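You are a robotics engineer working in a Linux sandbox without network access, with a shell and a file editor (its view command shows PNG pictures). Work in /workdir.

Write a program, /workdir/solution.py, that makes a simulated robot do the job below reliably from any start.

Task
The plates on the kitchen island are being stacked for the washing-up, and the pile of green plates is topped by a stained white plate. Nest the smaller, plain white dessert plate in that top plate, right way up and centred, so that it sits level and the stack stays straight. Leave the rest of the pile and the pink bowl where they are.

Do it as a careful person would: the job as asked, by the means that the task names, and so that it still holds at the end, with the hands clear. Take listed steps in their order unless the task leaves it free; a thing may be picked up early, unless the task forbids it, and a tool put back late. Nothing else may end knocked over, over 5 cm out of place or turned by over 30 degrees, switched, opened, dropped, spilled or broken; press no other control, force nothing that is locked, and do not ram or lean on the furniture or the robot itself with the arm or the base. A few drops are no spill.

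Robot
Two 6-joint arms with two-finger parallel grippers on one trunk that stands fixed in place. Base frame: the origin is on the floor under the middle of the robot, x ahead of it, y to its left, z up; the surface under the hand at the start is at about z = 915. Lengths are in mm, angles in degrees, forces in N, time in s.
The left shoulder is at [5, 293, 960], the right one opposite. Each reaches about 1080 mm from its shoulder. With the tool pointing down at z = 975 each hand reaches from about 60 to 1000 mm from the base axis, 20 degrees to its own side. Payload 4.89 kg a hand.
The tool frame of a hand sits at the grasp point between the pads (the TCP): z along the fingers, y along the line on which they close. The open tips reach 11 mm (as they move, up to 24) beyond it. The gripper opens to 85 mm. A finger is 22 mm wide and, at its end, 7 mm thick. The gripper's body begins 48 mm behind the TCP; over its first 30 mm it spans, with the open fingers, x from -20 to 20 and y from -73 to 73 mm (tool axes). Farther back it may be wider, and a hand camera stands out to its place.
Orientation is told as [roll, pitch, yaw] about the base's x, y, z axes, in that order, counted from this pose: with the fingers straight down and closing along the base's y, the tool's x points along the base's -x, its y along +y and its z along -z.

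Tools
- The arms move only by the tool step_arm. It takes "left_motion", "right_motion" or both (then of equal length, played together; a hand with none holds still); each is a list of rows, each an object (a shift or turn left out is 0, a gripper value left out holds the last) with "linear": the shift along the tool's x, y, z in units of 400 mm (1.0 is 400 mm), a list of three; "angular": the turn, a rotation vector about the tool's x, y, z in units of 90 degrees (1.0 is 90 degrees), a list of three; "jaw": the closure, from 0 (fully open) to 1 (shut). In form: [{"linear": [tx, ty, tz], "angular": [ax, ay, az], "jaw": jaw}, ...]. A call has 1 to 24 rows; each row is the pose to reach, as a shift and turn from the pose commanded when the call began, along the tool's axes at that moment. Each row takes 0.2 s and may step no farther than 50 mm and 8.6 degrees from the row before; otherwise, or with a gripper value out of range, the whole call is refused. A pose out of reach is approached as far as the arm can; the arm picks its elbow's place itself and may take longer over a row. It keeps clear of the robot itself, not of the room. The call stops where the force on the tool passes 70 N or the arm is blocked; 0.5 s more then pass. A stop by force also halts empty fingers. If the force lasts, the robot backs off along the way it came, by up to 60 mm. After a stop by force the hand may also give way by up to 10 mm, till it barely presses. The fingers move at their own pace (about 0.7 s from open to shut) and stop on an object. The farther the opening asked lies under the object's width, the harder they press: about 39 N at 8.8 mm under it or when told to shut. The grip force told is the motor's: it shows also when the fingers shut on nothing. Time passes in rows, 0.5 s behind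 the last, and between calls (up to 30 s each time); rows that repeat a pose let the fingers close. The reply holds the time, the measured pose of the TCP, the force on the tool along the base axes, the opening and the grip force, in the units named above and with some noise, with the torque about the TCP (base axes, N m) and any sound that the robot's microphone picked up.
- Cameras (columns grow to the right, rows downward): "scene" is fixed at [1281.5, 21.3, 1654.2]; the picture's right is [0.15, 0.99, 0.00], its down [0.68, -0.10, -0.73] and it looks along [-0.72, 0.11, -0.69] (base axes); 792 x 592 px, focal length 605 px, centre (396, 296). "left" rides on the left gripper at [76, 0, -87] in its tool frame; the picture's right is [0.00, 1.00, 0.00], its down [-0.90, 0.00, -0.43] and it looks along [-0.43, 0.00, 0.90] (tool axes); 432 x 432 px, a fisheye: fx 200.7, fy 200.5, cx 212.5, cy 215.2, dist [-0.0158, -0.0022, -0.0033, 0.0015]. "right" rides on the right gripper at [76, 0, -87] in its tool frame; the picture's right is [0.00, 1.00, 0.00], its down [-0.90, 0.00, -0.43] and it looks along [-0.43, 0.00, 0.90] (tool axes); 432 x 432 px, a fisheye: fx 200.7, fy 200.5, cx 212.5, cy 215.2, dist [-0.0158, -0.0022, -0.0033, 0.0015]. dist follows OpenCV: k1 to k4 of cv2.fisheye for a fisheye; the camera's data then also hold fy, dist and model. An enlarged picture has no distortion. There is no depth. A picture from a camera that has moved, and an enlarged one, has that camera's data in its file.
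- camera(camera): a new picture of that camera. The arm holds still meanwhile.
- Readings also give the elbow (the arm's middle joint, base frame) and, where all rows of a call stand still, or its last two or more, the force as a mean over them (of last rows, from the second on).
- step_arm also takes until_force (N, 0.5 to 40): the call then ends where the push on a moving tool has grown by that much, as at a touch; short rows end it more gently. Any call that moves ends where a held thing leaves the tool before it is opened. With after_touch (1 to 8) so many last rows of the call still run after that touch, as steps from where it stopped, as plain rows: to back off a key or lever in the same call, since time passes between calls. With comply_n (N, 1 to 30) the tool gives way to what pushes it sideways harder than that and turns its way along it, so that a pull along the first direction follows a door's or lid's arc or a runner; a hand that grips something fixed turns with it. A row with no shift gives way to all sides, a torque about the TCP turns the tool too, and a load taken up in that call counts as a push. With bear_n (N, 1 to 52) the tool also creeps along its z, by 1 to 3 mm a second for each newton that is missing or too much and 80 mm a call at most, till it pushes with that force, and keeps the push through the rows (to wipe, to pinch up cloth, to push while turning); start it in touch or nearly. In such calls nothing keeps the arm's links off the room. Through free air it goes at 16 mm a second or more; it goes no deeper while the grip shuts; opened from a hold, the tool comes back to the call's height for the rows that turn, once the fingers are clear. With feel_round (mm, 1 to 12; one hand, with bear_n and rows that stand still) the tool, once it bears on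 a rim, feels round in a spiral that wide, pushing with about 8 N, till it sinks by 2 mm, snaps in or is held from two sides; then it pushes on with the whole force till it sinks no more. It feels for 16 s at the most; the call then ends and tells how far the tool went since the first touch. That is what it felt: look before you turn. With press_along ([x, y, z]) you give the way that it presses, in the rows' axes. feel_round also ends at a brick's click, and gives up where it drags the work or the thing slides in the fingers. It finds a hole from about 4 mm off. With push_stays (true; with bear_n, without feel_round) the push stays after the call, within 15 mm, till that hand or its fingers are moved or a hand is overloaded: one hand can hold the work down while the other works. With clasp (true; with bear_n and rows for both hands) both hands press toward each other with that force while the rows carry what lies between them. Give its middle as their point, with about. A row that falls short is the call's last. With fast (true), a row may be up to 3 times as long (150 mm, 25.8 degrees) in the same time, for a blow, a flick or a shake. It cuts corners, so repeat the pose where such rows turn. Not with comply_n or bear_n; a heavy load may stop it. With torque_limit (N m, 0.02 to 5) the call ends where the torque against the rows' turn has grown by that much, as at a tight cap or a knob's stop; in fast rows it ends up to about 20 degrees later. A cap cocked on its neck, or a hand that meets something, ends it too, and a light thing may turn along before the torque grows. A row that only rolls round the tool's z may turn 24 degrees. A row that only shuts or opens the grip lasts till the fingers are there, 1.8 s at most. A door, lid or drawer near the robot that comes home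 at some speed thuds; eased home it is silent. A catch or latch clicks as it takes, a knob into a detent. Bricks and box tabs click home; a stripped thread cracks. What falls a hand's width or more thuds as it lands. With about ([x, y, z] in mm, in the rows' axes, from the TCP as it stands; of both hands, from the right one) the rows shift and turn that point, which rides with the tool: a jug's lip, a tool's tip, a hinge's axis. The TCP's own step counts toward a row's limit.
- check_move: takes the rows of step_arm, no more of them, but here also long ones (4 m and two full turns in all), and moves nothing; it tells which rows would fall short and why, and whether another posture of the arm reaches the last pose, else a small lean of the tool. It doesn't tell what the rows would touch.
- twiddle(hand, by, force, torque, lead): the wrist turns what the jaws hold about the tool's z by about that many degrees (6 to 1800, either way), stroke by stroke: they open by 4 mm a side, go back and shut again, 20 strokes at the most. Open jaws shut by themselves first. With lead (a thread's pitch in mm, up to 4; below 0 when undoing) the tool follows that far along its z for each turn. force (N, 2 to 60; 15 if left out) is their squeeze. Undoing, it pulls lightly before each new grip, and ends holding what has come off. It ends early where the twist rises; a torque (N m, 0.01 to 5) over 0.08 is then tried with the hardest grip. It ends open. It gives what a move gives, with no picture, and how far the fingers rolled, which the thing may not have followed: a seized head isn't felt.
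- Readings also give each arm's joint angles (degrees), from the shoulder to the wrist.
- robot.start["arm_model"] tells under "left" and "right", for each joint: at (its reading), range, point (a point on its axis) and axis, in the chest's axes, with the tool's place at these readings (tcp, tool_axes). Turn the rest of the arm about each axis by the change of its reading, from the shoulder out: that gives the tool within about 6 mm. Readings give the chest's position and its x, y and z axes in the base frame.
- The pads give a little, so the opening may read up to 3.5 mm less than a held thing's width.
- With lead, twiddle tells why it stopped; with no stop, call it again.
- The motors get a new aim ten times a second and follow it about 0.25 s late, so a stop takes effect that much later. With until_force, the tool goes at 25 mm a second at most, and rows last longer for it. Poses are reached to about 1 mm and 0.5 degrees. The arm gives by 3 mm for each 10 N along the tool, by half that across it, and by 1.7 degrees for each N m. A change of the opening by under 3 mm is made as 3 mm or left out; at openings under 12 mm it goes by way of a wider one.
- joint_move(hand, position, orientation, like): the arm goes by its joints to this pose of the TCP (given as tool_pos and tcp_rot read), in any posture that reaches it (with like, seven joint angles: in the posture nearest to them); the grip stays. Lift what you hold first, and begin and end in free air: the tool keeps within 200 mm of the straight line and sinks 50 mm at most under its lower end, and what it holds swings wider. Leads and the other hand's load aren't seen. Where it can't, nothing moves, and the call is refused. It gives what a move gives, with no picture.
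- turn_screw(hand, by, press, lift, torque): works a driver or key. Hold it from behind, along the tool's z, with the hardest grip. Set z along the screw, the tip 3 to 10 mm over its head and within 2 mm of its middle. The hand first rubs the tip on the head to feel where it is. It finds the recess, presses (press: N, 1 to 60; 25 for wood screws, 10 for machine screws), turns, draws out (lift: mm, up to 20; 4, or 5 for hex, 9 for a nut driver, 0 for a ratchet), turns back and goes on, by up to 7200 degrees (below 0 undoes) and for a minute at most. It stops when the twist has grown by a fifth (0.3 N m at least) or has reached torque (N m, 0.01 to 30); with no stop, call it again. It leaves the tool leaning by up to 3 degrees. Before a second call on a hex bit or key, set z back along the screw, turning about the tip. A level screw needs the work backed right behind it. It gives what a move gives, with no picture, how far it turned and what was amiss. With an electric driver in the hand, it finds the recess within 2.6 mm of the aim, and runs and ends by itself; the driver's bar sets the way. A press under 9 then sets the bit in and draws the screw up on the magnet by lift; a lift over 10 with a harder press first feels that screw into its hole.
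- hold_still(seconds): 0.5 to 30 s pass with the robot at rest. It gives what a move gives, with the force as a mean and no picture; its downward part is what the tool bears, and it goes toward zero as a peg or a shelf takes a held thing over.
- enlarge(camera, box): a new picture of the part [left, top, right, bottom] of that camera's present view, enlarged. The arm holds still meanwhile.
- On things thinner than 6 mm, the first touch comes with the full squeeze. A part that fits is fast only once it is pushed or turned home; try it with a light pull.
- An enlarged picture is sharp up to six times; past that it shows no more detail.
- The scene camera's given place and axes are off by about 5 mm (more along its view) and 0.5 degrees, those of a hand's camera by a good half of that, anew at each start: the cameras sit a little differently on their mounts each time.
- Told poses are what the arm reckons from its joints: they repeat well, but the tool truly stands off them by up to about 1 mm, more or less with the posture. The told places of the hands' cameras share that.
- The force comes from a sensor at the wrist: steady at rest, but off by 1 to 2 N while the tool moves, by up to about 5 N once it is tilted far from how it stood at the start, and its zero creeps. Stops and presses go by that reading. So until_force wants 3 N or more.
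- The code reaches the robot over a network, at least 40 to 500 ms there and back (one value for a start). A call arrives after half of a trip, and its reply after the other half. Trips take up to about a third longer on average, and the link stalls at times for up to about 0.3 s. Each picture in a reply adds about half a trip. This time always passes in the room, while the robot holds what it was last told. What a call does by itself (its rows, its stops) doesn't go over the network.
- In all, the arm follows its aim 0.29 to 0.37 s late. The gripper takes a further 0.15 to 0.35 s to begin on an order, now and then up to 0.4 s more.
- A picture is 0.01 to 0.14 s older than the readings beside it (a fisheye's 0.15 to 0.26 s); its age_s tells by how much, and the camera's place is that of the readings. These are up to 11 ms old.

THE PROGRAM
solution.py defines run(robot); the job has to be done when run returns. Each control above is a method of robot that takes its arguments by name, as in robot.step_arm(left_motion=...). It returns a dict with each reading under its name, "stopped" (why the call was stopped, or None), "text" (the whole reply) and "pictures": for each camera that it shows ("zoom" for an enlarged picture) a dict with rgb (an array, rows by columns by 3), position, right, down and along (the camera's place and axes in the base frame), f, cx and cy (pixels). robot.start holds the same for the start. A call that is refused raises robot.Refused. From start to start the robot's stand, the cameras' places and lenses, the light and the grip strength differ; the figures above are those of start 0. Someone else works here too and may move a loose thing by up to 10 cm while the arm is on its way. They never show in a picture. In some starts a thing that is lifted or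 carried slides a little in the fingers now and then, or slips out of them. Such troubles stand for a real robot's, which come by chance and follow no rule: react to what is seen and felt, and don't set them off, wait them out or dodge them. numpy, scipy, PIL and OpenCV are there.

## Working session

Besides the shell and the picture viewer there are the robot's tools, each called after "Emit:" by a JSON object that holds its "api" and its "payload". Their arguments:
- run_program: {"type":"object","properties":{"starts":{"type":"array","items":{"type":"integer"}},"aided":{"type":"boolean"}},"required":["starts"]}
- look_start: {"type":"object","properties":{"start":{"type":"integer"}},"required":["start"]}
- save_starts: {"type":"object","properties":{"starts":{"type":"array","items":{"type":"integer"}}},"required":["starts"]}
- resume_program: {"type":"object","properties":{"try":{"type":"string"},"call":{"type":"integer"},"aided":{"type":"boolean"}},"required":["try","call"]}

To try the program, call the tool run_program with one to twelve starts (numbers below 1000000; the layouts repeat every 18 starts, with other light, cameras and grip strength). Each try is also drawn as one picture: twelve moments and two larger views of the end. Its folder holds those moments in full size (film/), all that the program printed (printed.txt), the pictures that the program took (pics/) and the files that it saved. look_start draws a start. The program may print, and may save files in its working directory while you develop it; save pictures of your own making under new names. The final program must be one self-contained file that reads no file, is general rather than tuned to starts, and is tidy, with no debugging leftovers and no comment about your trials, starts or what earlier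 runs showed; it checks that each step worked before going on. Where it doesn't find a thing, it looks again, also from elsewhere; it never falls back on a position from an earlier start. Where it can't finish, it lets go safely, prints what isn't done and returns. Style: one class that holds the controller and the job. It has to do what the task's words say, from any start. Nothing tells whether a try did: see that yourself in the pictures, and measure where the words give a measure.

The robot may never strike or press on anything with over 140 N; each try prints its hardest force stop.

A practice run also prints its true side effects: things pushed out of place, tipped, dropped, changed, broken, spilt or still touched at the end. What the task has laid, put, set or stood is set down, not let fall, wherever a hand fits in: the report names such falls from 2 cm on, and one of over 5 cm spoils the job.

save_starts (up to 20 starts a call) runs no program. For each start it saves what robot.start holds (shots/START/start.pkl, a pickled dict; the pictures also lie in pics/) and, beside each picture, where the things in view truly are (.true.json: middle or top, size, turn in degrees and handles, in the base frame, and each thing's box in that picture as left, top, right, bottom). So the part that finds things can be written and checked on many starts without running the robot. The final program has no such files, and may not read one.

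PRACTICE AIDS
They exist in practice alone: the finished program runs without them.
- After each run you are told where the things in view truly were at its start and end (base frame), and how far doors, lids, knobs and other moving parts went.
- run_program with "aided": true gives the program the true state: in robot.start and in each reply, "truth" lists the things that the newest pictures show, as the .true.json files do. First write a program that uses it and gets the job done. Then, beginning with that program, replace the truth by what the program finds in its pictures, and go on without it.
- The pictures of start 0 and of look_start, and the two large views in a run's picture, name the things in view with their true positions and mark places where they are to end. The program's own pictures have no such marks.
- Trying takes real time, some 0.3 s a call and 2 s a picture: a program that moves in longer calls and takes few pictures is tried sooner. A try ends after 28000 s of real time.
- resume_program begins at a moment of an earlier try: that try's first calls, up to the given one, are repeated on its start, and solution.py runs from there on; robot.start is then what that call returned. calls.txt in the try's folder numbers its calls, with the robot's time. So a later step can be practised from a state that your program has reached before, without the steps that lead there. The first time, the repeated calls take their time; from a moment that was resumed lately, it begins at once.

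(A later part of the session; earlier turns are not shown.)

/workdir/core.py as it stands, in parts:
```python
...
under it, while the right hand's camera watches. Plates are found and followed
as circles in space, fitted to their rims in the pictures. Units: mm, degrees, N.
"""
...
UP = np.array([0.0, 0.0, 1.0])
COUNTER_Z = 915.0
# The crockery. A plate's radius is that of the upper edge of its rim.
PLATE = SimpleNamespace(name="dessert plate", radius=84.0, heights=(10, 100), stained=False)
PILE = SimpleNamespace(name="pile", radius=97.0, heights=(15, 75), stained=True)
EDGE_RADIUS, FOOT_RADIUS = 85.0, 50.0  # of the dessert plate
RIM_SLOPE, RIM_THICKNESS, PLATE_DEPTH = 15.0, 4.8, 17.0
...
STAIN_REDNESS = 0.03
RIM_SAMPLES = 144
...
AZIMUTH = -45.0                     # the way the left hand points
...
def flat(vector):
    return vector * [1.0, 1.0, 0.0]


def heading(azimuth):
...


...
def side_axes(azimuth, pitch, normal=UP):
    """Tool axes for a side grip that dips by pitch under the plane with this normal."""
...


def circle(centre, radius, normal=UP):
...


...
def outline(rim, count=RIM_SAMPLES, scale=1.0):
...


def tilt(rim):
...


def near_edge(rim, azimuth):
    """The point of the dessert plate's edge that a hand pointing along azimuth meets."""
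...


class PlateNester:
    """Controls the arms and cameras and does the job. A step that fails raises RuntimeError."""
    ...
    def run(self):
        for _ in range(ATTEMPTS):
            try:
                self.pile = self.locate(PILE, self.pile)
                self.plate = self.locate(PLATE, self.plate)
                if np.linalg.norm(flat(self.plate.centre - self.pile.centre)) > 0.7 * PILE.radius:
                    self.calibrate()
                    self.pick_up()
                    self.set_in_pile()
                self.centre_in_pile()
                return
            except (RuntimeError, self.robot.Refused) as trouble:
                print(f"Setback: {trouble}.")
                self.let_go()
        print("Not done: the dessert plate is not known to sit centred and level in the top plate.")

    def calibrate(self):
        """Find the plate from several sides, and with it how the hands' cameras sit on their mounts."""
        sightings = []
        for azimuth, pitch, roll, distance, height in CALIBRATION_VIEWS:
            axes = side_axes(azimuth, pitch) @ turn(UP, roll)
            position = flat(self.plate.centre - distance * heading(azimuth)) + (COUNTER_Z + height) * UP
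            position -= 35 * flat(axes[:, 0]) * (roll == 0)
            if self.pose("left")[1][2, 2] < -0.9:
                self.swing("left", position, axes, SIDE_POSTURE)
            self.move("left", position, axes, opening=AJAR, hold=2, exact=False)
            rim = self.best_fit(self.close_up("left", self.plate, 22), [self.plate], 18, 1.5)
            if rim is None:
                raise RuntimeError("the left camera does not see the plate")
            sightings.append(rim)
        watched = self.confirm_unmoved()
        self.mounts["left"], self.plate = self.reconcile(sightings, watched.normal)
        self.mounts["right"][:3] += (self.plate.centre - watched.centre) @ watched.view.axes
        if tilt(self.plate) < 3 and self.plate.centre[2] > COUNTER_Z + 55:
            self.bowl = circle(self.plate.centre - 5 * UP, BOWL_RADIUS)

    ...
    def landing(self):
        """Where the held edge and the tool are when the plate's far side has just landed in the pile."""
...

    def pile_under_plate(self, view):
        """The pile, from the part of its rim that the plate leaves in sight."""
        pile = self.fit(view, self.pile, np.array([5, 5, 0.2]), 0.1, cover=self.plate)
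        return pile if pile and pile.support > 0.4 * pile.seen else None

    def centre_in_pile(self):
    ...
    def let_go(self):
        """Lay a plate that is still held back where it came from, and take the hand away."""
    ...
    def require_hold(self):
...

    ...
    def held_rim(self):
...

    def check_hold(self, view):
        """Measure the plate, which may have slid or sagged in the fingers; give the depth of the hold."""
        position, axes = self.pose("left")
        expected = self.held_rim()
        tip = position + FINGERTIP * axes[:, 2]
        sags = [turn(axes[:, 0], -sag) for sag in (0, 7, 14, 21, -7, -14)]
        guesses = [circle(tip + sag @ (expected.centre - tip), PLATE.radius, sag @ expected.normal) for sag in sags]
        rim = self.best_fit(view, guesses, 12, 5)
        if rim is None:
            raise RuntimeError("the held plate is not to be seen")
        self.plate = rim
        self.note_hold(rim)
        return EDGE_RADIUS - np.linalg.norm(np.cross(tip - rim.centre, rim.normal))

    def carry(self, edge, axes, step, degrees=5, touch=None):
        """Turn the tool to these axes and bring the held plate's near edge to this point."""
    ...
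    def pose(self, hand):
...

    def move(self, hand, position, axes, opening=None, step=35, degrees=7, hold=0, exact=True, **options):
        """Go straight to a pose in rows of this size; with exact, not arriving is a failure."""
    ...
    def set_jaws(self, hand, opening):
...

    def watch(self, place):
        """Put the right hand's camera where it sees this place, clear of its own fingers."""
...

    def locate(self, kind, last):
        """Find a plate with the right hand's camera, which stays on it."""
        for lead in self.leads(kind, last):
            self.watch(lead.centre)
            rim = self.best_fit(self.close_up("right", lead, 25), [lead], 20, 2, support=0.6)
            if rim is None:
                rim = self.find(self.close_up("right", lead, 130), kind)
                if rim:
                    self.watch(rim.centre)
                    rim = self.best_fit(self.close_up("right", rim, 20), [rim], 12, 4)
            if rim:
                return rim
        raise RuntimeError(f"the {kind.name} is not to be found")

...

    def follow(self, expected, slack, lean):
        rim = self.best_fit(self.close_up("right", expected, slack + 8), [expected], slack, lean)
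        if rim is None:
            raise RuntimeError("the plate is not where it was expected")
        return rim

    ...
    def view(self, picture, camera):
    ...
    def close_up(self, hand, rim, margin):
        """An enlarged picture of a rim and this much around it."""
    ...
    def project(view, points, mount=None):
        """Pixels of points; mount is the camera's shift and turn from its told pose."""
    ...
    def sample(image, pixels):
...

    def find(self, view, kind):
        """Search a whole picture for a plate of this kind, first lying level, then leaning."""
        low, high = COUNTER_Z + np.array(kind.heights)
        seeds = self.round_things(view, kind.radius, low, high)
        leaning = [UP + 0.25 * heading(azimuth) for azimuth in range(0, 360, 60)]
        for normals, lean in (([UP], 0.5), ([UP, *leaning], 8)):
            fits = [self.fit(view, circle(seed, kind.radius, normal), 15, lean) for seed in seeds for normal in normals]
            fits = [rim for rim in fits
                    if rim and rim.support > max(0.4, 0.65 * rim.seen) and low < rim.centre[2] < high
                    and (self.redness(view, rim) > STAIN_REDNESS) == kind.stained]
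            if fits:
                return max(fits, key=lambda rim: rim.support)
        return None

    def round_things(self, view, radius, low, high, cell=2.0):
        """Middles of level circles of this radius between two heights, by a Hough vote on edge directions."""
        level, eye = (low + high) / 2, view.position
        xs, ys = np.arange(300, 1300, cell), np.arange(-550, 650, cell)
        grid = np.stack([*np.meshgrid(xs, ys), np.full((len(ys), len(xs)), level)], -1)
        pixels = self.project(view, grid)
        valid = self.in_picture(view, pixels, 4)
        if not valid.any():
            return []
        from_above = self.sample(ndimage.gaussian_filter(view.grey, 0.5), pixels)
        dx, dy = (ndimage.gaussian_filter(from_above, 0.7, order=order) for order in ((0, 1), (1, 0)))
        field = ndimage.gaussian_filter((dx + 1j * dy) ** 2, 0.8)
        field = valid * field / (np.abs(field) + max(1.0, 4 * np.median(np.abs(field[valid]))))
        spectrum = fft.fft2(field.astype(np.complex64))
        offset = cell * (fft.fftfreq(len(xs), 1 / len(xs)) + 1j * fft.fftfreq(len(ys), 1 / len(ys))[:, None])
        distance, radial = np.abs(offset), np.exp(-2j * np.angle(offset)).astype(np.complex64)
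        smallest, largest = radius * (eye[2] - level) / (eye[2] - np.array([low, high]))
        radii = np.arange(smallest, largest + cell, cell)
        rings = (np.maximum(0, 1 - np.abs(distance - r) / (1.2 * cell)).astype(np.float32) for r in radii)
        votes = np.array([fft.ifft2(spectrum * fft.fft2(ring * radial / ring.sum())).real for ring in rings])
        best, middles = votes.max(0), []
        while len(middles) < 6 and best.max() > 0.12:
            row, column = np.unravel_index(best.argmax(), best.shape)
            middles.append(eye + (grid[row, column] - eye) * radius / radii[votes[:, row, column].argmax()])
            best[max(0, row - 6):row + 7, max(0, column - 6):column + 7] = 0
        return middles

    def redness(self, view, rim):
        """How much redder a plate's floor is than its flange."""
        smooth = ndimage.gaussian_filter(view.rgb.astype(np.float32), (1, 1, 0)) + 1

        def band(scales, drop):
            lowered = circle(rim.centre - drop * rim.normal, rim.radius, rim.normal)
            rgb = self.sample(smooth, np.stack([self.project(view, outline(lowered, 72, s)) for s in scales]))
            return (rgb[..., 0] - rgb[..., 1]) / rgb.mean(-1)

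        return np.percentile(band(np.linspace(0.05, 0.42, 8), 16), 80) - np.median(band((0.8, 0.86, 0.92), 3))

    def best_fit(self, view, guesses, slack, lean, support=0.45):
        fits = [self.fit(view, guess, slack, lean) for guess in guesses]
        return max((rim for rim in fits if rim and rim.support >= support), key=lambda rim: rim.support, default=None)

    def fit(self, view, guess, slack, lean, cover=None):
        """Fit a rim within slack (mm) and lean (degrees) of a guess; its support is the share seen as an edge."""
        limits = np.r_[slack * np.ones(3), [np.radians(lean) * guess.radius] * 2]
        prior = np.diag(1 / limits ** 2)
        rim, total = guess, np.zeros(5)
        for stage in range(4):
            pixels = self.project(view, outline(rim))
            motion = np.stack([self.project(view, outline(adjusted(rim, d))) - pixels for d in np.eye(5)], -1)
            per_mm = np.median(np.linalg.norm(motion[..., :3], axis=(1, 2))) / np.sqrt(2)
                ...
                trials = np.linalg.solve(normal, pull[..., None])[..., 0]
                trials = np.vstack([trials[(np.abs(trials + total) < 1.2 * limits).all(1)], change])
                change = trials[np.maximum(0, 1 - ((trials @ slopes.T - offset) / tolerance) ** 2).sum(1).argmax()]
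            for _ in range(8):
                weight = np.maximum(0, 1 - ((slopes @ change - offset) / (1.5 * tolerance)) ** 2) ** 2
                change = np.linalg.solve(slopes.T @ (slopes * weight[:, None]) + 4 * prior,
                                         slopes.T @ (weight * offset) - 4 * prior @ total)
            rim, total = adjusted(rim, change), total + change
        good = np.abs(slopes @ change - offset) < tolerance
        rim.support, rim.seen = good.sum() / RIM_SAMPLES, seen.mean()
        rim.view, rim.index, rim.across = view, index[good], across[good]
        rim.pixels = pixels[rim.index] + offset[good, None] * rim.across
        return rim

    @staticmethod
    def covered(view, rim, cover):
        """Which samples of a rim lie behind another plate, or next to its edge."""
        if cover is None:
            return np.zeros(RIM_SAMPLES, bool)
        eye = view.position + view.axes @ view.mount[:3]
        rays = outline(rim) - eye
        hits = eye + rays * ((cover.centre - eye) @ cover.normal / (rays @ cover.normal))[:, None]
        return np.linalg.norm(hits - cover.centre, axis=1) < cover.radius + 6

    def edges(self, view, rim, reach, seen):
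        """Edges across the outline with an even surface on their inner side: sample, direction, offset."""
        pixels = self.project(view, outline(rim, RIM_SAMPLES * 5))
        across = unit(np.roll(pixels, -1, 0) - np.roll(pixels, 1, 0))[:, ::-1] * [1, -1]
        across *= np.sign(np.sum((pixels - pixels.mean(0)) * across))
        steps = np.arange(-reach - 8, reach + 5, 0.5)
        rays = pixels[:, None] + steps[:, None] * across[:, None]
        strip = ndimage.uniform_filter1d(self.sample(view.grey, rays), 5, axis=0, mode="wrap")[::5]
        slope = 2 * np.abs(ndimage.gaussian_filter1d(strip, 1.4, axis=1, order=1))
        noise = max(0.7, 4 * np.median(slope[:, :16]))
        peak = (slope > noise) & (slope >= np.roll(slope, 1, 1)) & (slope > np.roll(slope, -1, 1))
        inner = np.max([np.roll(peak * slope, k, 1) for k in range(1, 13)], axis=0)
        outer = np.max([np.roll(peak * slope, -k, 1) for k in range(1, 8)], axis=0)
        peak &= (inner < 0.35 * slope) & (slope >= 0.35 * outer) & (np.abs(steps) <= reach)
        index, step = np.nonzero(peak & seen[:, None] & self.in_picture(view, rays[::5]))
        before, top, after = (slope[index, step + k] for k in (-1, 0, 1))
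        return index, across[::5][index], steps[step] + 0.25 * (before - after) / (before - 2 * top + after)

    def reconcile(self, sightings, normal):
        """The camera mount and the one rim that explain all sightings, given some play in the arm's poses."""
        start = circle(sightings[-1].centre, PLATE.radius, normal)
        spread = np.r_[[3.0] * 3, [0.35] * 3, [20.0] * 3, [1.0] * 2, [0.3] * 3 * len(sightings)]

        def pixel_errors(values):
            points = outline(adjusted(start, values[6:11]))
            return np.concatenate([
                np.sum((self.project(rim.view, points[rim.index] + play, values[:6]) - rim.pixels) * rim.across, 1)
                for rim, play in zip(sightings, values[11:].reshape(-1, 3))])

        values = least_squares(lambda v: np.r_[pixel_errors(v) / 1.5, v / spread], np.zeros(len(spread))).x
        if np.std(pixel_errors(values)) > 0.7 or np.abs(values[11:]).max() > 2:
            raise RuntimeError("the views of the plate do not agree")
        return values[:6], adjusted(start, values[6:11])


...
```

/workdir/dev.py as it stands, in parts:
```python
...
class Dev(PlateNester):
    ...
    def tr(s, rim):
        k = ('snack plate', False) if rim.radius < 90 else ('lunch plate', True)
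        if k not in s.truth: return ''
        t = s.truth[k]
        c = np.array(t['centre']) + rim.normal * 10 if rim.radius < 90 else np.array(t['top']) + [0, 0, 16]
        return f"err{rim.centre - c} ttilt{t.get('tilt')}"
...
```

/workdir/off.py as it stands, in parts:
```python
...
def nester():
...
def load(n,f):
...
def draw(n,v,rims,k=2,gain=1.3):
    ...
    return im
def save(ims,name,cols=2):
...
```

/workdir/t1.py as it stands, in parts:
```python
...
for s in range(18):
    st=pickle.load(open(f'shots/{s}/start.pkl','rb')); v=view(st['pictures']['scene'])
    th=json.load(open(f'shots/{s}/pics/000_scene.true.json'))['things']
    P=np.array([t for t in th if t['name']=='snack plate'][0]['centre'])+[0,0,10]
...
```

View /workdir/m0.png

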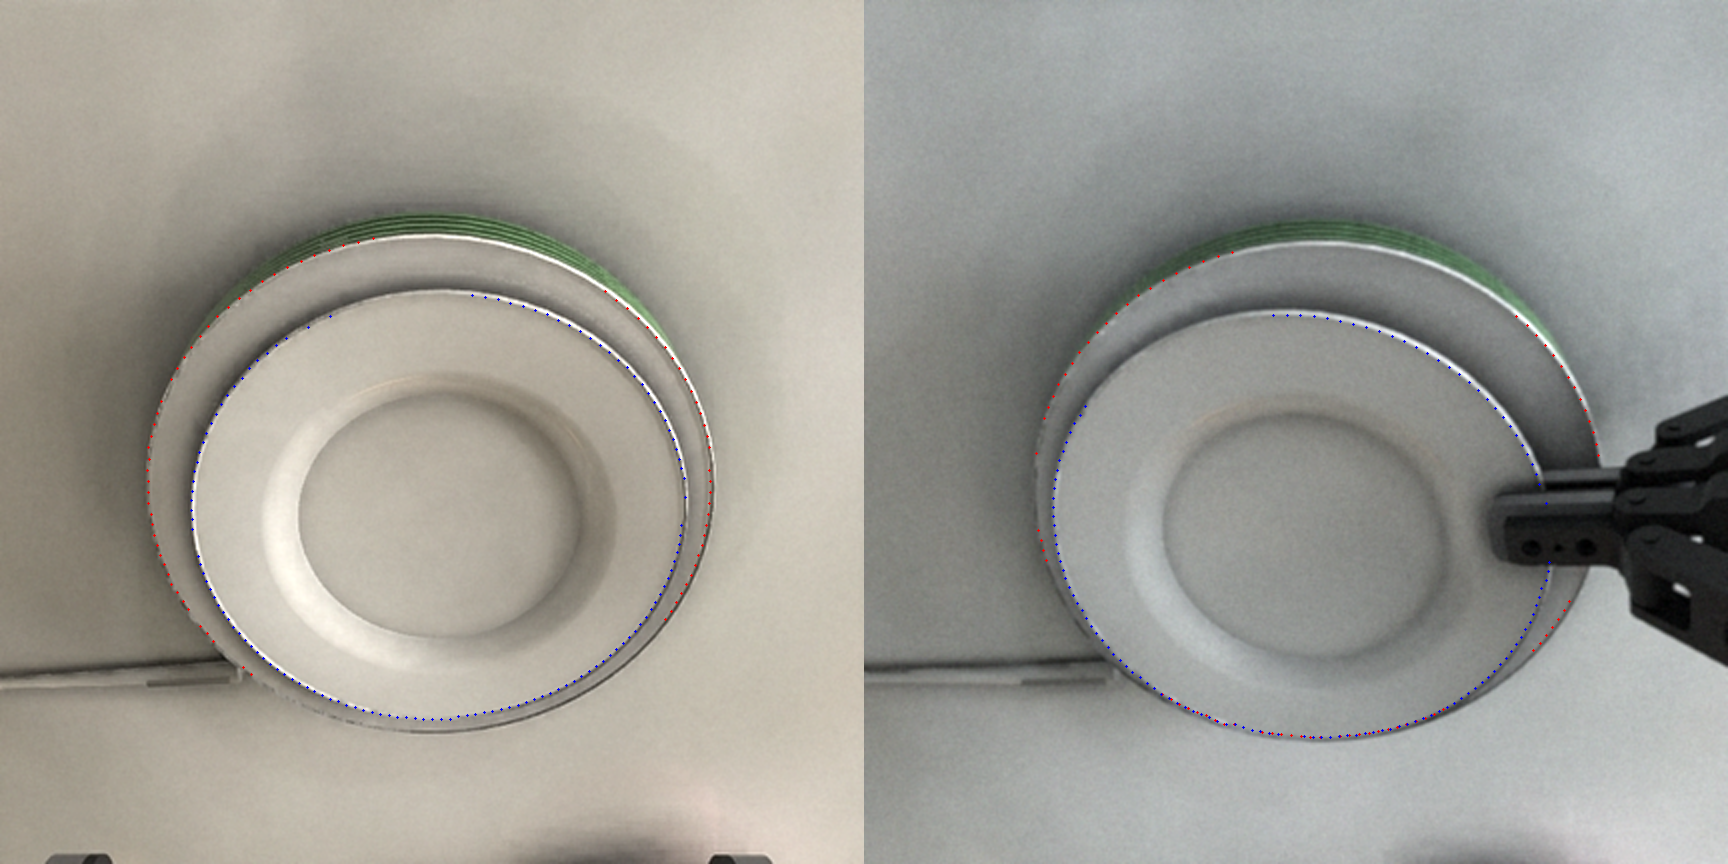

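```bash
cd /workdir && cat > t6.py <<'EOF'
from off import *
import glob,re,sys
# every right-camera picture in which the pile was fitted under the plate
cases=[]
for run in sorted(glob.glob('runs/01[23]_*')):
    pile=plate=None
    for line in open(run+'/log.txt'):
        m=re.match(r'FIT p(\d+) r(\d+)\.0 \[([^\]]*)\].*sup([\d.]+)',line)
        if m:
            c=np.array(m[3].split(),float)
            if m[2]=='97' and float(m[4])>.72: pile=c
            if m[2]=='84': plate=c
        m=re.match(r'UNDER p(\d+)',line)
        if m: cases.append((f'{run}/p{m[1]}.pkl',pile,plate))
n=nester(); data=[]
for f,S,P in cases:
    v,d=load(n,f); p=n.best_fit(v,[circle(P,84),circle(P,84,UP+.11*heading(-45))],6,7); data.append((f,v,S,p))
pickle.dump(data,open('under.pkl','wb')); print(len(data))
EOF
python3 t6.py; cp core.py core_a.py; python3 - <<'EOF'
s=open('/workdir/core.py').read()
def rep(a,b):
    global s
    assert s.count(a)==1,(s.count(a),a)
    s=s.replace(a,b)
rep('''        slope = 2 * np.abs(ndimage.gaussian_filter1d(strip, 1.4, axis=1, order=1))
        noise = max(0.7, 4 * np.median(slope[:, :16]))
''','''        slope = 2 * ndimage.gaussian_filter1d(strip, 1.4, axis=1, order=1)
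        noise = max(0.7, 2.8 * np.median(np.abs(np.diff(slope, axis=0))))
        slope = np.abs(slope)
''')
rep("cover.radius + 6","cover.radius + 8")
open('/workdir/core.py','w').write(s)
EOF
cat > t7.py <<'EOF'
from off import *
import core_a
data=pickle.load(open('under.pkl','rb'))
for mod in (core_a,core):
    n=mod.PlateNester.__new__(mod.PlateNester); n.random=np.random.default_rng(0)
    q=[];e=[];fq=[];ez=[];pq=[]
    for f,v,S,p in data:
        r=n.fit(v,circle(S,97),np.array([5,5,.2]),.1,cover=p); q.append(r.support/r.seen); e.append(np.linalg.norm(r.centre-S))
        r=n.fit(v,circle(S+[6,-5,3],97),15,.1,cover=p); ez.append(r.centre-S)
        pq.append(n.fit(v,p,6,4).support)
        for a in (0,90,180,270):
            r=n.fit(v,circle(S+heading(a+20)*14,97),np.array([5,5,.2]),.1,cover=p); fq.append(0 if r is None or np.linalg.norm(r.centre-S)<4 else r.support/r.seen)
    pc=lambda x:np.round(np.percentile(x,[0,5,50,95,100]),2).tolist()
    print('true q',pc(q),'err',pc(e),'false q',pc(fq),'free z',pc(np.array(ez)[:,2]),'xy',pc(np.linalg.norm(np.array(ez)[:,:2],axis=1)),'plate',pc(pq))
EOF
python3 t7.py
```

```text
44Traceback (most recent call last):
  File "/workdir/t7.py", line 9, in <module>
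    r=n.fit(v,circle(S+[6,-5,3],97),15,.1,cover=p); ez.append(r.centre-S)
                                                              ^^^^^^^^
AttributeError: 'NoneType' object has no attribute 'centre'
```

```bash
cd /workdir && sed -i 's/ez.append(r.centre-S)/ez.append(r.centre-S if r else np.ones(3)*99)/' t7.py && python3 t7.py
```

```text
true q [0.47, 0.51, 0.64, 0.87, 0.91] err [0.05, 0.18, 0.56, 0.98, 1.42] false q [0.0, 0.0, 0.0, 0.14, 0.3] free z [-3.66, -3.33, -0.69, 2.91, 99.0] xy [0.04, 0.18, 0.47, 1.88, 140.01] plate [0.63, 0.65, 0.76, 0.85, 0.86]
true q [0.42, 0.46, 0.67, 0.87, 0.9] err [0.05, 0.15, 0.45, 1.13, 1.42] false q [0.0, 0.0, 0.11, 0.23, 0.31] free z [-5.55, -3.67, -0.75, 3.19, 99.0] xy [0.13, 0.17, 0.45, 2.26, 140.01] plate [0.61, 0.64, 0.76, 0.85, 0.86]
```

```bash
cd /workdir && cp core.py core_a.py && python3 - <<'EOF'
s=open('/workdir/core.py').read()
def rep(a,b):
    global s
    assert s.count(a)==1,(s.count(a),a)
    s=s.replace(a,b)
rep('''        good = np.abs(slopes @ change - offset) < tolerance
        rim.support, rim.seen = good.sum() / RIM_SAMPLES, seen.mean()
''','''        beyond = offset - slopes @ change
        good = np.abs(beyond) < tolerance
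        on_rim = good | ((beyond > 0) & (beyond < 2.2 * per_mm))
        rim.support, rim.seen = len(set(index[on_rim])) / RIM_SAMPLES, seen.mean()
''')
open('/workdir/core.py','w').write(s)
EOF
python3 t7.py; cat > t8.py <<'EOF'
from off import *
data=pickle.load(open('under.pkl','rb')); n=nester(); out=[]
for f,v,S,p in data:
    r=n.fit(v,circle(S,97),np.array([5,5,.2]),.1,cover=p); out.append((r.support/r.seen,f,v,r,p))
out.sort(key=lambda x:x[0]); print([(round(o[0],2),o[1]) for o in out[:4]])
save([draw(n,o[2],[o[3]])[150:800,100:800] for o in out[:2]],'m0.png')
EOF
python3 t8.py
```

```text
true q [0.42, 0.46, 0.67, 0.87, 0.9] err [0.05, 0.15, 0.45, 1.13, 1.42] false q [0.0, 0.0, 0.11, 0.23, 0.31] free z [-5.55, -3.67, -0.75, 3.19, 99.0] xy [0.13, 0.17, 0.45, 2.26, 140.01] plate [0.61, 0.64, 0.76, 0.85, 0.86]
true q [0.46, 0.51, 0.78, 0.92, 0.97] err [0.05, 0.15, 0.45, 1.13, 1.42] false q [0.0, 0.0, 0.18, 0.34, 0.46] free z [-5.55, -3.67, -0.75, 3.19, 99.0] xy [0.13, 0.17, 0.45, 2.26, 140.01] plate [0.65, 0.73, 0.91, 0.95, 0.96]
[(np.float64(0.46), 'runs/012_start15/p18.pkl'), (np.float64(0.47), 'runs/013_start4/p67.pkl'), (np.float64(0.5), 'runs/013_start4/p20.pkl'), (np.float64(0.55), 'runs/012_start16/p17.pkl')]
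```

View /workdir/m0.png

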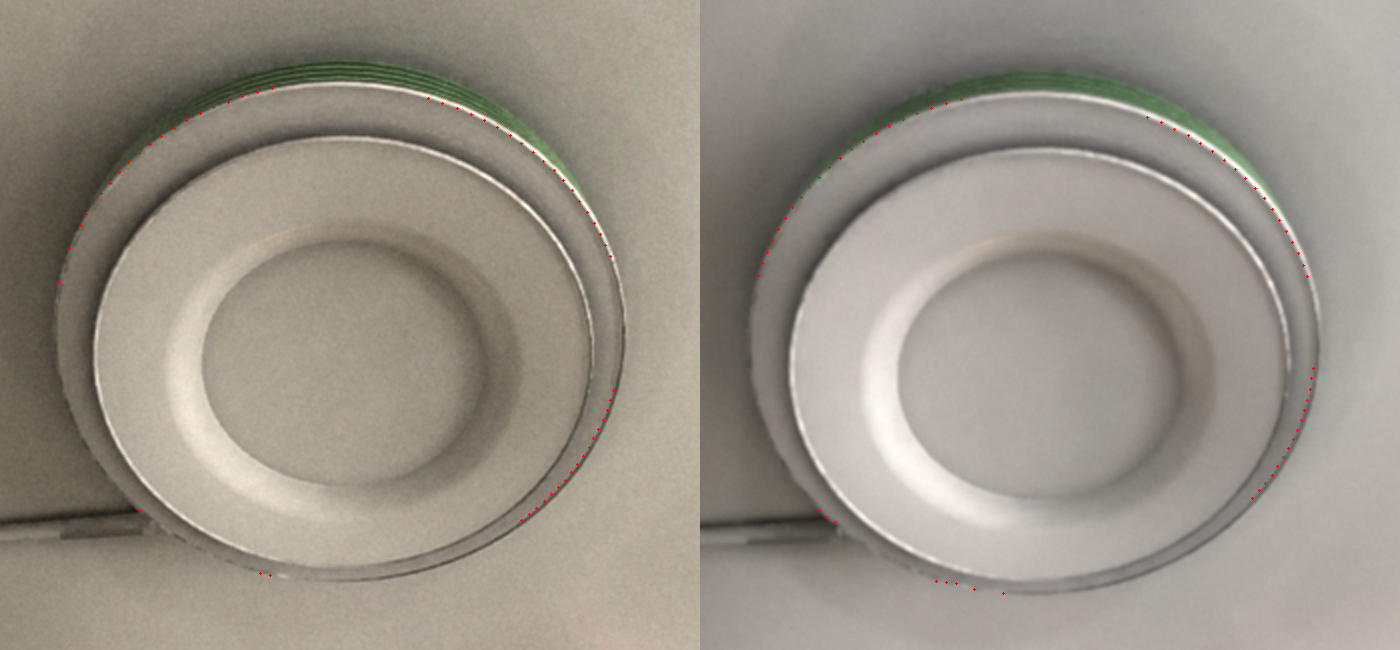

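```bash
cd /workdir && sed -i 's/cover.radius + 8/cover.radius + 11/' core.py core_a.py && python3 t7.py
```

```text
Traceback (most recent call last):
  File "/workdir/t7.py", line 8, in <module>
    r=n.fit(v,circle(S,97),np.array([5,5,.2]),.1,cover=p); q.append(r.support/r.seen); e.append(np.linalg.norm(r.centre-S))
                                                                    ^^^^^^^^^
AttributeError: 'NoneType' object has no attribute 'support'
```

```bash
cd /workdir && cat > t8.py <<'EOF'
from off import *
data=pickle.load(open('under.pkl','rb')); n=nester(); out=[]
for f,v,S,p in data:
    r=n.fit(v,circle(S,97),np.array([5,5,.2]),.1,cover=p); seen=1-n.covered(v,circle(S,97),p).mean()
    out.append(f"{f[9:-4]} dz{(p.centre-S)[2]:.0f} {seen:.2f} "+('NONE' if r is None else f'{r.support/r.seen:.2f}'))
print(' | '.join(out))
EOF
python3 t8.py
```

```text
start11/p14 dz57 0.39 0.82 | start11/p15 dz22 0.38 0.75 | start11/p16 dz11 0.39 0.72 | start11/p17 dz5 0.44 1.00 | start15/p14 dz66 0.40 0.86 | start15/p15 dz21 0.40 0.95 | start15/p16 dz11 0.46 0.89 | start15/p17 dz11 0.40 0.67 | start15/p18 dz5 0.48 0.90 | start16/p14 dz65 0.40 0.84 | start16/p15 dz21 0.39 0.98 | start16/p16 dz11 0.42 0.72 | start16/p17 dz4 0.53 0.78 | start17/p14 dz57 0.40 0.91 | start17/p15 dz22 0.39 0.96 | start17/p16 dz12 0.41 0.68 | start17/p17 dz5 0.48 0.89 | start2/p14 dz64 0.41 0.86 | start2/p15 dz22 0.38 0.80 | start2/p16 dz11 0.41 0.70 | start2/p17 dz5 0.49 0.97 | start9/p21 dz61 0.40 0.98 | start9/p22 dz20 0.40 0.88 | start9/p23 dz11 0.42 0.90 | start9/p24 dz4 0.53 0.68 | start4/p16 dz65 0.47 0.84 | start4/p17 dz22 0.47 0.96 | start4/p18 dz11 0.52 0.96 | start4/p19 dz5 0.51 0.82 | start4/p20 dz4 0.44 0.96 | start4/p67 dz5 0.49 1.00 | start5/p16 dz67 0.44 0.80 | start5/p17 dz23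 0.45 0.80 | start5/p18 dz16 0.46 0.71 | start5/p19 dz5 0.49 0.89 | start6/p16 dz70 0.19 0.96 | start6/p17 dz27 0.35 NONE | start6/p18 dz17 0.50 0.81 | start6/p23 dz11 0.51 0.81 | start6/p24 dz6 0.49 0.75 | start6/p27 dz6 0.49 0.66 | start7/p16 dz70 0.45 0.92 | start7/p17 dz32 0.50 0.83 | start7/p18 dz18 0.53 0.82
```

```bash
cd /workdir && python3 - <<'EOF'
s=open('core.py').read()
def rep(a,b):
    global s
    assert s.count(a)==1,(s.count(a),a)
    s=s.replace(a,b)
def between(a,b,new):
    global s
    i=s.index(a); j=s.index(b); s=s[:i]+new+s[j:]
rep("heights=(10, 100), stained=False)","heights=(10, 100), lean=3.0, stained=False)")
rep("heights=(15, 75), stained=True)","heights=(15, 75), lean=0.1, stained=True)")
rep('''                self.pile = self.locate(PILE, self.pile)
                self.plate = self.locate(PLATE, self.plate)
''','''                self.plate = self.locate(PLATE, self.plate)
                self.locate_pile()
''')
rep('''            self.pile = self.locate(PILE, self.pile)
            if self.land''','''            self.locate_pile()
            if self.land''')
rep('''        sightings = []
''','''        self.watch(self.plate.centre)
        sightings = []
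''')
rep('''        pile = self.fit(view, self.pile, np.array([5, 5, 0.2]), 0.1, cover=self.plate)
        return pile if pile and pile.support > 0.4 * pile.seen else None
''','''        return self.best_fit(view, [self.pile], np.array([5, 5, 0.2]), PILE.lean, self.plate)
''')
between("    def locate(self","    def follow(",'''    def locate_pile(self):
        pile = self.locate(PILE, self.pile, self.plate)
        if self.pile and pile.seen < 0.8:  # part of a rim tells its height poorly
            pile.centre[2] = self.pile.centre[2]
        self.pile = pile

    def locate(self, kind, last, cover=None):
        """Find a plate with the right hand's camera, which stays on it; cover may hide part of it."""
        for lead in self.leads(kind, last, cover):
            self.watch(lead.centre)
            rim = self.best_fit(self.close_up("right", lead, 25), [lead], 20, kind.lean, cover)
            if not rim or not self.is_kind(rim, kind, cover):
                rim = self.find(self.close_up("right", lead, 130), kind, cover)
                if rim:
                    self.watch(rim.centre)
                    rim = self.best_fit(self.close_up("right", rim, 20), [rim], 12, kind.lean, cover)
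            if rim:
                return rim
        raise RuntimeError(f"the {kind.name} is not to be found")

    def leads(self, kind, last, cover):
        """Places worth a close look: the last sighting, the scene camera's, then all over the counter."""
        if last:
            yield last
        seen = self.find(self.view(self.robot.camera(camera="scene")["pictures"]["scene"], "scene"), kind, cover)
        if seen:
            yield seen
        for x, y in ((950, 150), (700, 100), (700, -150), (950, -150)):
            yield circle([x, y, COUNTER_Z + np.mean(kind.heights)], kind.radius)

''')
between("    def find(self","    def round_things(",'''    def find(self, view, kind, cover):
        """Search a whole picture for a plate of this kind, first lying level, then leaning."""
        low, high = COUNTER_Z + np.array(kind.heights)
        seeds = self.round_things(view, kind.radius, low, high)
        leaning = [UP + 0.25 * heading(azimuth) for azimuth in range(0, 360, 60)]
        for normals, lean in (([UP], 0.5), ([UP, *leaning], 3 * kind.lean)):
            fits = [self.fit(view, circle(seed, kind.radius, normal), 15, lean, cover)
                    for seed, normal in product(seeds, normals)]
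            fits = [rim for rim in fits if rim and low < rim.centre[2] < high and self.is_kind(rim, kind, cover)]
            if fits:
                return max(fits, key=lambda rim: rim.support)
        return None

''')
between("    def redness(","    def fit(self",'''    def is_kind(self, rim, kind, cover):
        """Tell the plates apart by the stain, which is redder than the flange, unless a cover hides it."""
        if self.covered(rim.view, rim, cover).mean() > 0.2:
            return True
        smooth = ndimage.gaussian_filter(rim.view.rgb.astype(np.float32), (1, 1, 0)) + 1

        def redness(scales, drop):
            lowered = circle(rim.centre - drop * rim.normal, rim.radius, rim.normal)
            rgb = self.sample(smooth, np.stack([self.project(rim.view, outline(lowered, 72, s)) for s in scales]))
            return (rgb[..., 0] - rgb[..., 1]) / rgb.mean(-1)

        floor, flange = redness(np.linspace(0.05, 0.42, 8), PLATE_DEPTH), redness((0.8, 0.86, 0.92), 3)
        return (np.percentile(floor, 80) - np.median(flange) > STAIN_REDNESS) == kind.stained

    def best_fit(self, view, guesses, slack, lean, cover=None):
        fits = [self.fit(view, guess, slack, lean, cover) for guess in guesses]
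        return max(filter(None, fits), key=lambda rim: rim.support, default=None)

''')
rep('''        rim.pixels = pixels[rim.index] + offset[good, None] * rim.across
        return rim
''','''        rim.pixels = pixels[rim.index] + offset[good, None] * rim.across
        return rim if rim.support > max(0.2, 0.56 * rim.seen) else None
''')
open('core.py','w').write(s)
d=open('dev.py').read()
i=d.index("    def best_fit"); j=d.index("    def reconcile")
d=d[:i]+'''    def best_fit(s, view, guesses, slack, lean, cover=None):
        r = super().best_fit(view, guesses, slack, lean, cover)
        s.p(f'FIT p{s.n:02d} r{guesses[0].radius}', 'none' if r is None else f'{r.centre} d{r.centre-guesses[0].centre} tilt{tilt(r):.1f} sup{r.support:.2f}/{r.seen:.2f} {s.tr(r)}')
        return r
    def find(s, view, kind, cover):
        r = super().find(view, kind, cover)
        s.p(f'FIND p{s.n:02d}', kind.name, 'none' if r is None else f'{r.centre} tilt{tilt(r):.1f} sup{r.support:.2f}/{r.seen:.2f} {s.tr(r)}')
        return r
'''+d[j:]
i=d.index("    def pile_under_plate"); j=d.index("    def check_hold")
d=d[:i]+'''    def let_go(s):
        import sys; s.p('SETBACK', sys.exc_info()[1], [(s.truth[k]['centre'], s.truth[k]['tilt']) for k in (('snack plate',False),('lunch plate',False),('cereal bowl',False)) if k in s.truth]); super().let_go()
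'''+d[j:]
open('dev.py','w').write(d)
EOF
cat > t9.py <<'EOF'
from off import *
import json,time
n=nester()
for s in range(18):
    st=pickle.load(open(f'shots/{s}/start.pkl','rb')); v=n.view(st['pictures']['scene'],'scene')
    th=json.load(open(f'shots/{s}/pics/000_scene.true.json'))['things']
    P=np.array([t for t in th if t['name']=='snack plate'][0]['centre'])+[0,0,10]
    S=np.array([t for t in th if t['name']=='lunch plate' and 'top' in t][0]['top'])+[0,0,16]
    t=time.time(); a=n.find(v,PLATE,None); b=n.find(v,PILE,a)
    print(s,*[('none' if r is None else f'{r.centre-T} {r.support:.2f}/{r.seen:.2f}') for r,T in((a,P),(b,S))],round(time.time()-t,1))
EOF
python3 t9.py
cat > inj2.py <<'EOF'


import os
class Inj(Dev):
    dropped = False
    def land(s):
        if not s.dropped:
            s.dropped = True
            k = int(os.getcwd().split('start')[-1])
            share = [0.0, 0.22, 0.42, 0.55, 0.72, 0.9][k % 6]
            edge, axes = s.landing(); here = near_edge(s.held_rim(), AZIMUTH)
            s.carry(here + share * (edge + 50 * UP - here), side_axes(AZIMUTH, 15 + 6 * share), step=20)
            s.set_jaws('left', 10); s.set_jaws('left', 25)
            p, a = s.pose('left'); s.move('left', p - 30 * flat(a[:, 2]), a, exact=False); s.set_jaws('left', 0)
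            s.p('DROPPED', share)
            s.require_hold()
        return super().land()
def run(robot):
    Inj(robot).run()
EOF
cat core.py dev.py inj2.py > solution.py
```

```text
0 [-0.4  1.3 -4.1] 0.87/0.88 [3.7 1.  0.4] 0.99/1.00 0.4
1 [-0.5  6.5 -9.3] 0.91/1.00 [-0.3  9.1 -8.2] 0.95/1.00 0.4
2 [-10.2   3.3  -7.3] 0.95/1.00 [-10.1  -0.7  -4.5] 1.00/1.00 0.6
3 [-0.7 -3.8  3.5] 0.96/1.00 [-1.  -2.9  6.5] 0.97/1.00 0.5
4 [  9.9  -3.7 -10.1] 0.99/1.00 [ 7.  -6.  -7.8] 0.97/1.00 0.7
5 [-0.4 -9.8  1.3] 0.96/1.00 [-0.9 -6.9  5. ] 0.97/1.00 0.5
6 [ 0.4  4.6 -3. ] 0.98/1.00 [-0.9  4.4 -2.9] 0.97/1.00 0.6
7 [-0.4 -0.4 -8.9] 0.98/1.00 [-0.2 -3.2 -6. ] 1.00/1.00 0.5
8 [ 4.6 -0.9 -1. ] 1.00/1.00 [ 4.9 -1.3  0.7] 1.00/1.00 0.7
9 [-8.   2.8 -5. ] 0.97/1.00 [-7.6  0.9 -1.3] 1.00/1.00 0.4
10 [ -0.5  10.  -10.9] 0.93/1.00 [ -1.9  11.3 -10.4] 0.96/1.00 0.5
11 [-11.4  -1.7  -7.7] 0.85/0.88 [-9.2 -1.1 -4.5] 0.94/1.00 0.5
12 [-0.9  1.6 -8. ] 0.97/1.00 [-2.2  2.7 -6.7] 1.00/1.00 0.5
13 [1.2 2.3 0.1] 0.97/1.00 [1.6 2.8 2.1] 0.96/1.00 0.5
14 [-6.   1.8 -3.9] 0.93/1.00 [-7.3  3.3 -3.9] 0.98/1.00 0.8
15 none [  4.4  -6.4 -14.3] 0.97/1.00 1.4
16 [ 6.9 -0.6  4.3] 0.96/1.00 [ 9.8 -3.9  5.9] 0.97/1.00 0.4
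17 [ -9.3  -1.9 -10.8] 0.97/1.00 [-6.8 -1.4 -6.6] 0.91/1.00 0.7
```

Emit:
{"api": "run_program", "payload": {"starts": [0,1,2,3,4,5], "aided": true}}

```text
start 0: the program ran to its end; ended at 125 s after 81 calls; force stops 0; side effects: none; picture: runs/014_start0/film.png
truly, at the start (base frame, mm): snack plate middle [969.0, 163.0, 976.0], turned -135.0 degrees; lunch plate top [757.0, -78.0, 940.0], turned -135.0 degrees; lunch plate middle [757.0, -78.0, 945.0], turned -135.0 degrees; side plate middle [757.0, -78.0, 940.0], turned -135.0 degrees; side plate middle [757.0, -78.0, 935.0], turned -135.0 degrees; side plate middle [757.0, -78.0, 930.0], turned -135.0 degrees; side plate middle [757.0, -78.0, 925.0], turned -135.0 degrees
truly, at the end (base frame, mm): snack plate middle [756.0, -77.0, 950.0], turned -135.0 degrees; lunch plate top [757.0, -78.0, 940.0], turned -135.0 degrees; lunch plate middle [757.0, -78.0, 945.0], turned -135.0 degrees; side plate middle [757.0, -78.0, 940.0], turned -135.0 degrees; side plate middle [757.0, -78.0, 935.0], turned -135.0 degrees; side plate middle [757.0, -78.0, 930.0], turned -135.0 degrees; side plate middle [757.0, -78.0, 925.0], turned -135.0 degrees; pen middle [912.0, -177.0, 919.0], turned -60.0 degrees; cereal bowl middle [969.0, 162.0, 946.0], turned -135.0 degrees
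Setback: the plate is not in the fingers.
Done: the plate is nested 0.8 mm off centre, tilted 0.7 degrees.

start 1: the program ran to its end; ended at 107 s after 76 calls; force stops 0; side effects: none; picture: runs/014_start1/film.png
truly, at the start (base frame, mm): snack plate middle [898.0, 163.0, 976.0], turned -135.0 degrees; lunch plate top [686.0, -78.0, 940.0], turned -135.0 degrees; lunch plate middle [686.0, -78.0, 945.0], turned -135.0 degrees; side plate middle [686.0, -78.0, 940.0], turned -135.0 degrees; side plate middle [686.0, -78.0, 935.0], turned -135.0 degrees; side plate middle [686.0, -78.0, 930.0], turned -135.0 degrees; side plate middle [686.0, -78.0, 925.0], turned -135.0 degrees; pen middle [841.0, -177.0, 919.0], turned -60.0 degrees
truly, at the end (base frame, mm): snack plate middle [790.0, 68.0, 943.0], turned -171.0 degrees; lunch plate top [686.0, -78.0, 940.0], turned -135.0 degrees; cereal bowl middle [899.0, 163.0, 946.0], turned -135.0 degrees; lunch plate middle [686.0, -78.0, 945.0], turned -135.0 degrees; side plate middle [686.0, -78.0, 940.0], turned -135.0 degrees; side plate middle [686.0, -78.0, 935.0], turned -135.0 degrees; side plate middle [686.0, -78.0, 930.0], turned -135.0 degrees; side plate middle [686.0, -78.0, 925.0], turned -135.0 degrees; pen middle [841.0, -177.0, 919.0], turned -60.0 degrees
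Setback: the plate is not in the fingers.
Setback: the left camera does not see the plate.
Setback: the left camera does not see the plate.
Setback: the left camera does not see the plate.
Setback: the left camera does not see the plate.
Setback: the left camera does not see the plate.
Not done: the dessert plate is not known to sit centred and level in the top plate.

start 2: the program ran to its end; ended at 108 s after 77 calls; force stops 0; side effects: none; picture: runs/014_start2/film.png
truly, at the start (base frame, mm): snack plate middle [933.0, 127.0, 976.0], turned -135.0 degrees; lunch plate top [721.0, -113.0, 940.0], turned -135.0 degrees; lunch plate middle [721.0, -113.0, 945.0], turned -135.0 degrees; side plate middle [721.0, -113.0, 940.0], turned -135.0 degrees; side plate middle [721.0, -113.0, 935.0], turned -135.0 degrees; side plate middle [721.0, -113.0, 930.0], turned -135.0 degrees; side plate middle [721.0, -113.0, 925.0], turned -135.0 degrees
truly, at the end (base frame, mm): snack plate middle [828.0, 24.0, 942.0], turned -145.0 degrees; lunch plate top [721.0, -113.0, 940.0], turned -135.0 degrees; cereal bowl middle [934.0, 128.0, 946.0], turned -135.0 degrees; lunch plate middle [721.0, -113.0, 945.0], turned -135.0 degrees; side plate middle [721.0, -113.0, 940.0], turned -135.0 degrees; side plate middle [721.0, -113.0, 935.0], turned -135.0 degrees; side plate middle [721.0, -113.0, 930.0], turned -135.0 degrees; side plate middle [721.0, -113.0, 925.0], turned -135.0 degrees; pen middle [877.0, -212.0, 919.0], turned -60.0 degrees
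Setback: the plate is not in the fingers.
Setback: the left camera does not see the plate.
Setback: the left camera does not see the plate.
Setback: the left camera does not see the plate.
Setback: the left camera does not see the plate.
Setback: the left camera does not see the plate.
Not done: the dessert plate is not known to sit centred and level in the top plate.

start 3: the program ran to its end; ended at 92 s after 77 calls; force stops 0; side effects: none; picture: runs/014_start3/film.png
truly, at the start (base frame, mm): snack plate middle [933.0, 198.0, 976.0], turned -135.0 degrees; lunch plate top [721.0, -42.0, 940.0], turned -135.0 degrees; lunch plate middle [721.0, -42.0, 945.0], turned -135.0 degrees; side plate middle [721.0, -42.0, 940.0], turned -135.0 degrees; side plate middle [721.0, -42.0, 935.0], turned -135.0 degrees; side plate middle [721.0, -42.0, 930.0], turned -135.0 degrees; side plate middle [721.0, -42.0, 925.0], turned -135.0 degrees
truly, at the end (base frame, mm): snack plate middle [822.0, 89.0, 936.0], turned -125.0 degrees; lunch plate top [721.0, -43.0, 940.0], turned -135.0 degrees; cereal bowl middle [933.0, 198.0, 946.0], turned -135.0 degrees; lunch plate middle [721.0, -43.0, 945.0], turned -135.0 degrees; side plate middle [721.0, -43.0, 940.0], turned -135.0 degrees; side plate middle [721.0, -42.0, 935.0], turned -135.0 degrees; side plate middle [721.0, -42.0, 930.0], turned -135.0 degrees; side plate middle [721.0, -42.0, 925.0], turned -135.0 degrees; pen middle [877.0, -141.0, 919.0], turned -60.0 degrees
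Setback: the plate is not in the fingers.
Setback: the left camera does not see the plate.
Setback: the left camera does not see the plate.
Setback: the left camera does not see the plate.
Setback: the left camera does not see the plate.
Setback: the left camera does not see the plate.
Not done: the dessert plate is not known to sit centred and level in the top plate.

start 4: the program ran to its end; ended at 232 s after 131 calls; force stops 0; side effects: none; picture: runs/014_start4/film.png
truly, at the start (base frame, mm): snack plate middle [969.0, 163.0, 976.0], turned -135.0 degrees; lunch plate top [757.0, -78.0, 940.0], turned -135.0 degrees
truly, at the end (base frame, mm): snack plate middle [806.0, -3.0, 966.0], turned -137.0 degrees; lunch plate top [756.0, -78.0, 940.0], turned -135.0 degrees; lunch plate middle [756.0, -78.0, 945.0], turned -135.0 degrees; side plate middle [757.0, -78.0, 940.0], turned -135.0 degrees; side plate middle [757.0, -78.0, 935.0], turned -135.0 degrees; side plate middle [757.0, -78.0, 930.0], turned -135.0 degrees; side plate middle [757.0, -78.0, 925.0], turned -135.0 degrees; pen middle [912.0, -177.0, 919.0], turned -60.0 degrees; cereal bowl middle [969.0, 163.0, 946.0], turned -135.0 degrees
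Setback: the plate has moved.
Setback: the plate is not in the fingers.
Setback: the plate has moved.
Setback: the plate has moved.
Setback: the plate has moved.
Setback: the plate has moved.
Not done: the dessert plate is not known to sit centred and level in the top plate.

start 5: the program ran to its end; ended at 195 s after 130 calls; force stops 0; side effects: none; picture: runs/014_start5/film.png
truly, at the start (base frame, mm): snack plate middle [898.0, 163.0, 976.0], turned -135.0 degrees; lunch plate top [686.0, -78.0, 940.0], turned -135.0 degrees; lunch plate middle [686.0, -78.0, 945.0], turned -135.0 degrees; side plate middle [686.0, -78.0, 940.0], turned -135.0 degrees; side plate middle [686.0, -78.0, 935.0], turned -135.0 degrees; side plate middle [686.0, -78.0, 930.0], turned -135.0 degrees; side plate middle [686.0, -78.0, 925.0], turned -135.0 degrees
truly, at the end (base frame, mm): snack plate middle [685.0, -77.0, 950.0], turned -136.0 degrees; lunch plate top [686.0, -79.0, 940.0], turned -135.0 degrees; lunch plate middle [686.0, -79.0, 945.0], turned -135.0 degrees; side plate middle [686.0, -78.0, 940.0], turned -135.0 degrees; side plate middle [686.0, -78.0, 935.0], turned -135.0 degrees; side plate middle [686.0, -78.0, 930.0], turned -135.0 degrees; side plate middle [686.0, -78.0, 925.0], turned -135.0 degrees; pen middle [841.0, -177.0, 919.0], turned -60.0 degrees; cereal bowl middle [898.0, 163.0, 946.0], turned -135.0 degrees
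Setback: the plate has moved.
Setback: the plate has moved.
Setback: the plate is not in the fingers.
Setback: the plate stays 13.1 mm off centre, tilted 1.5 degrees.
Done: the plate is nested 1.1 mm off centre, tilted 1.0 degrees.
```

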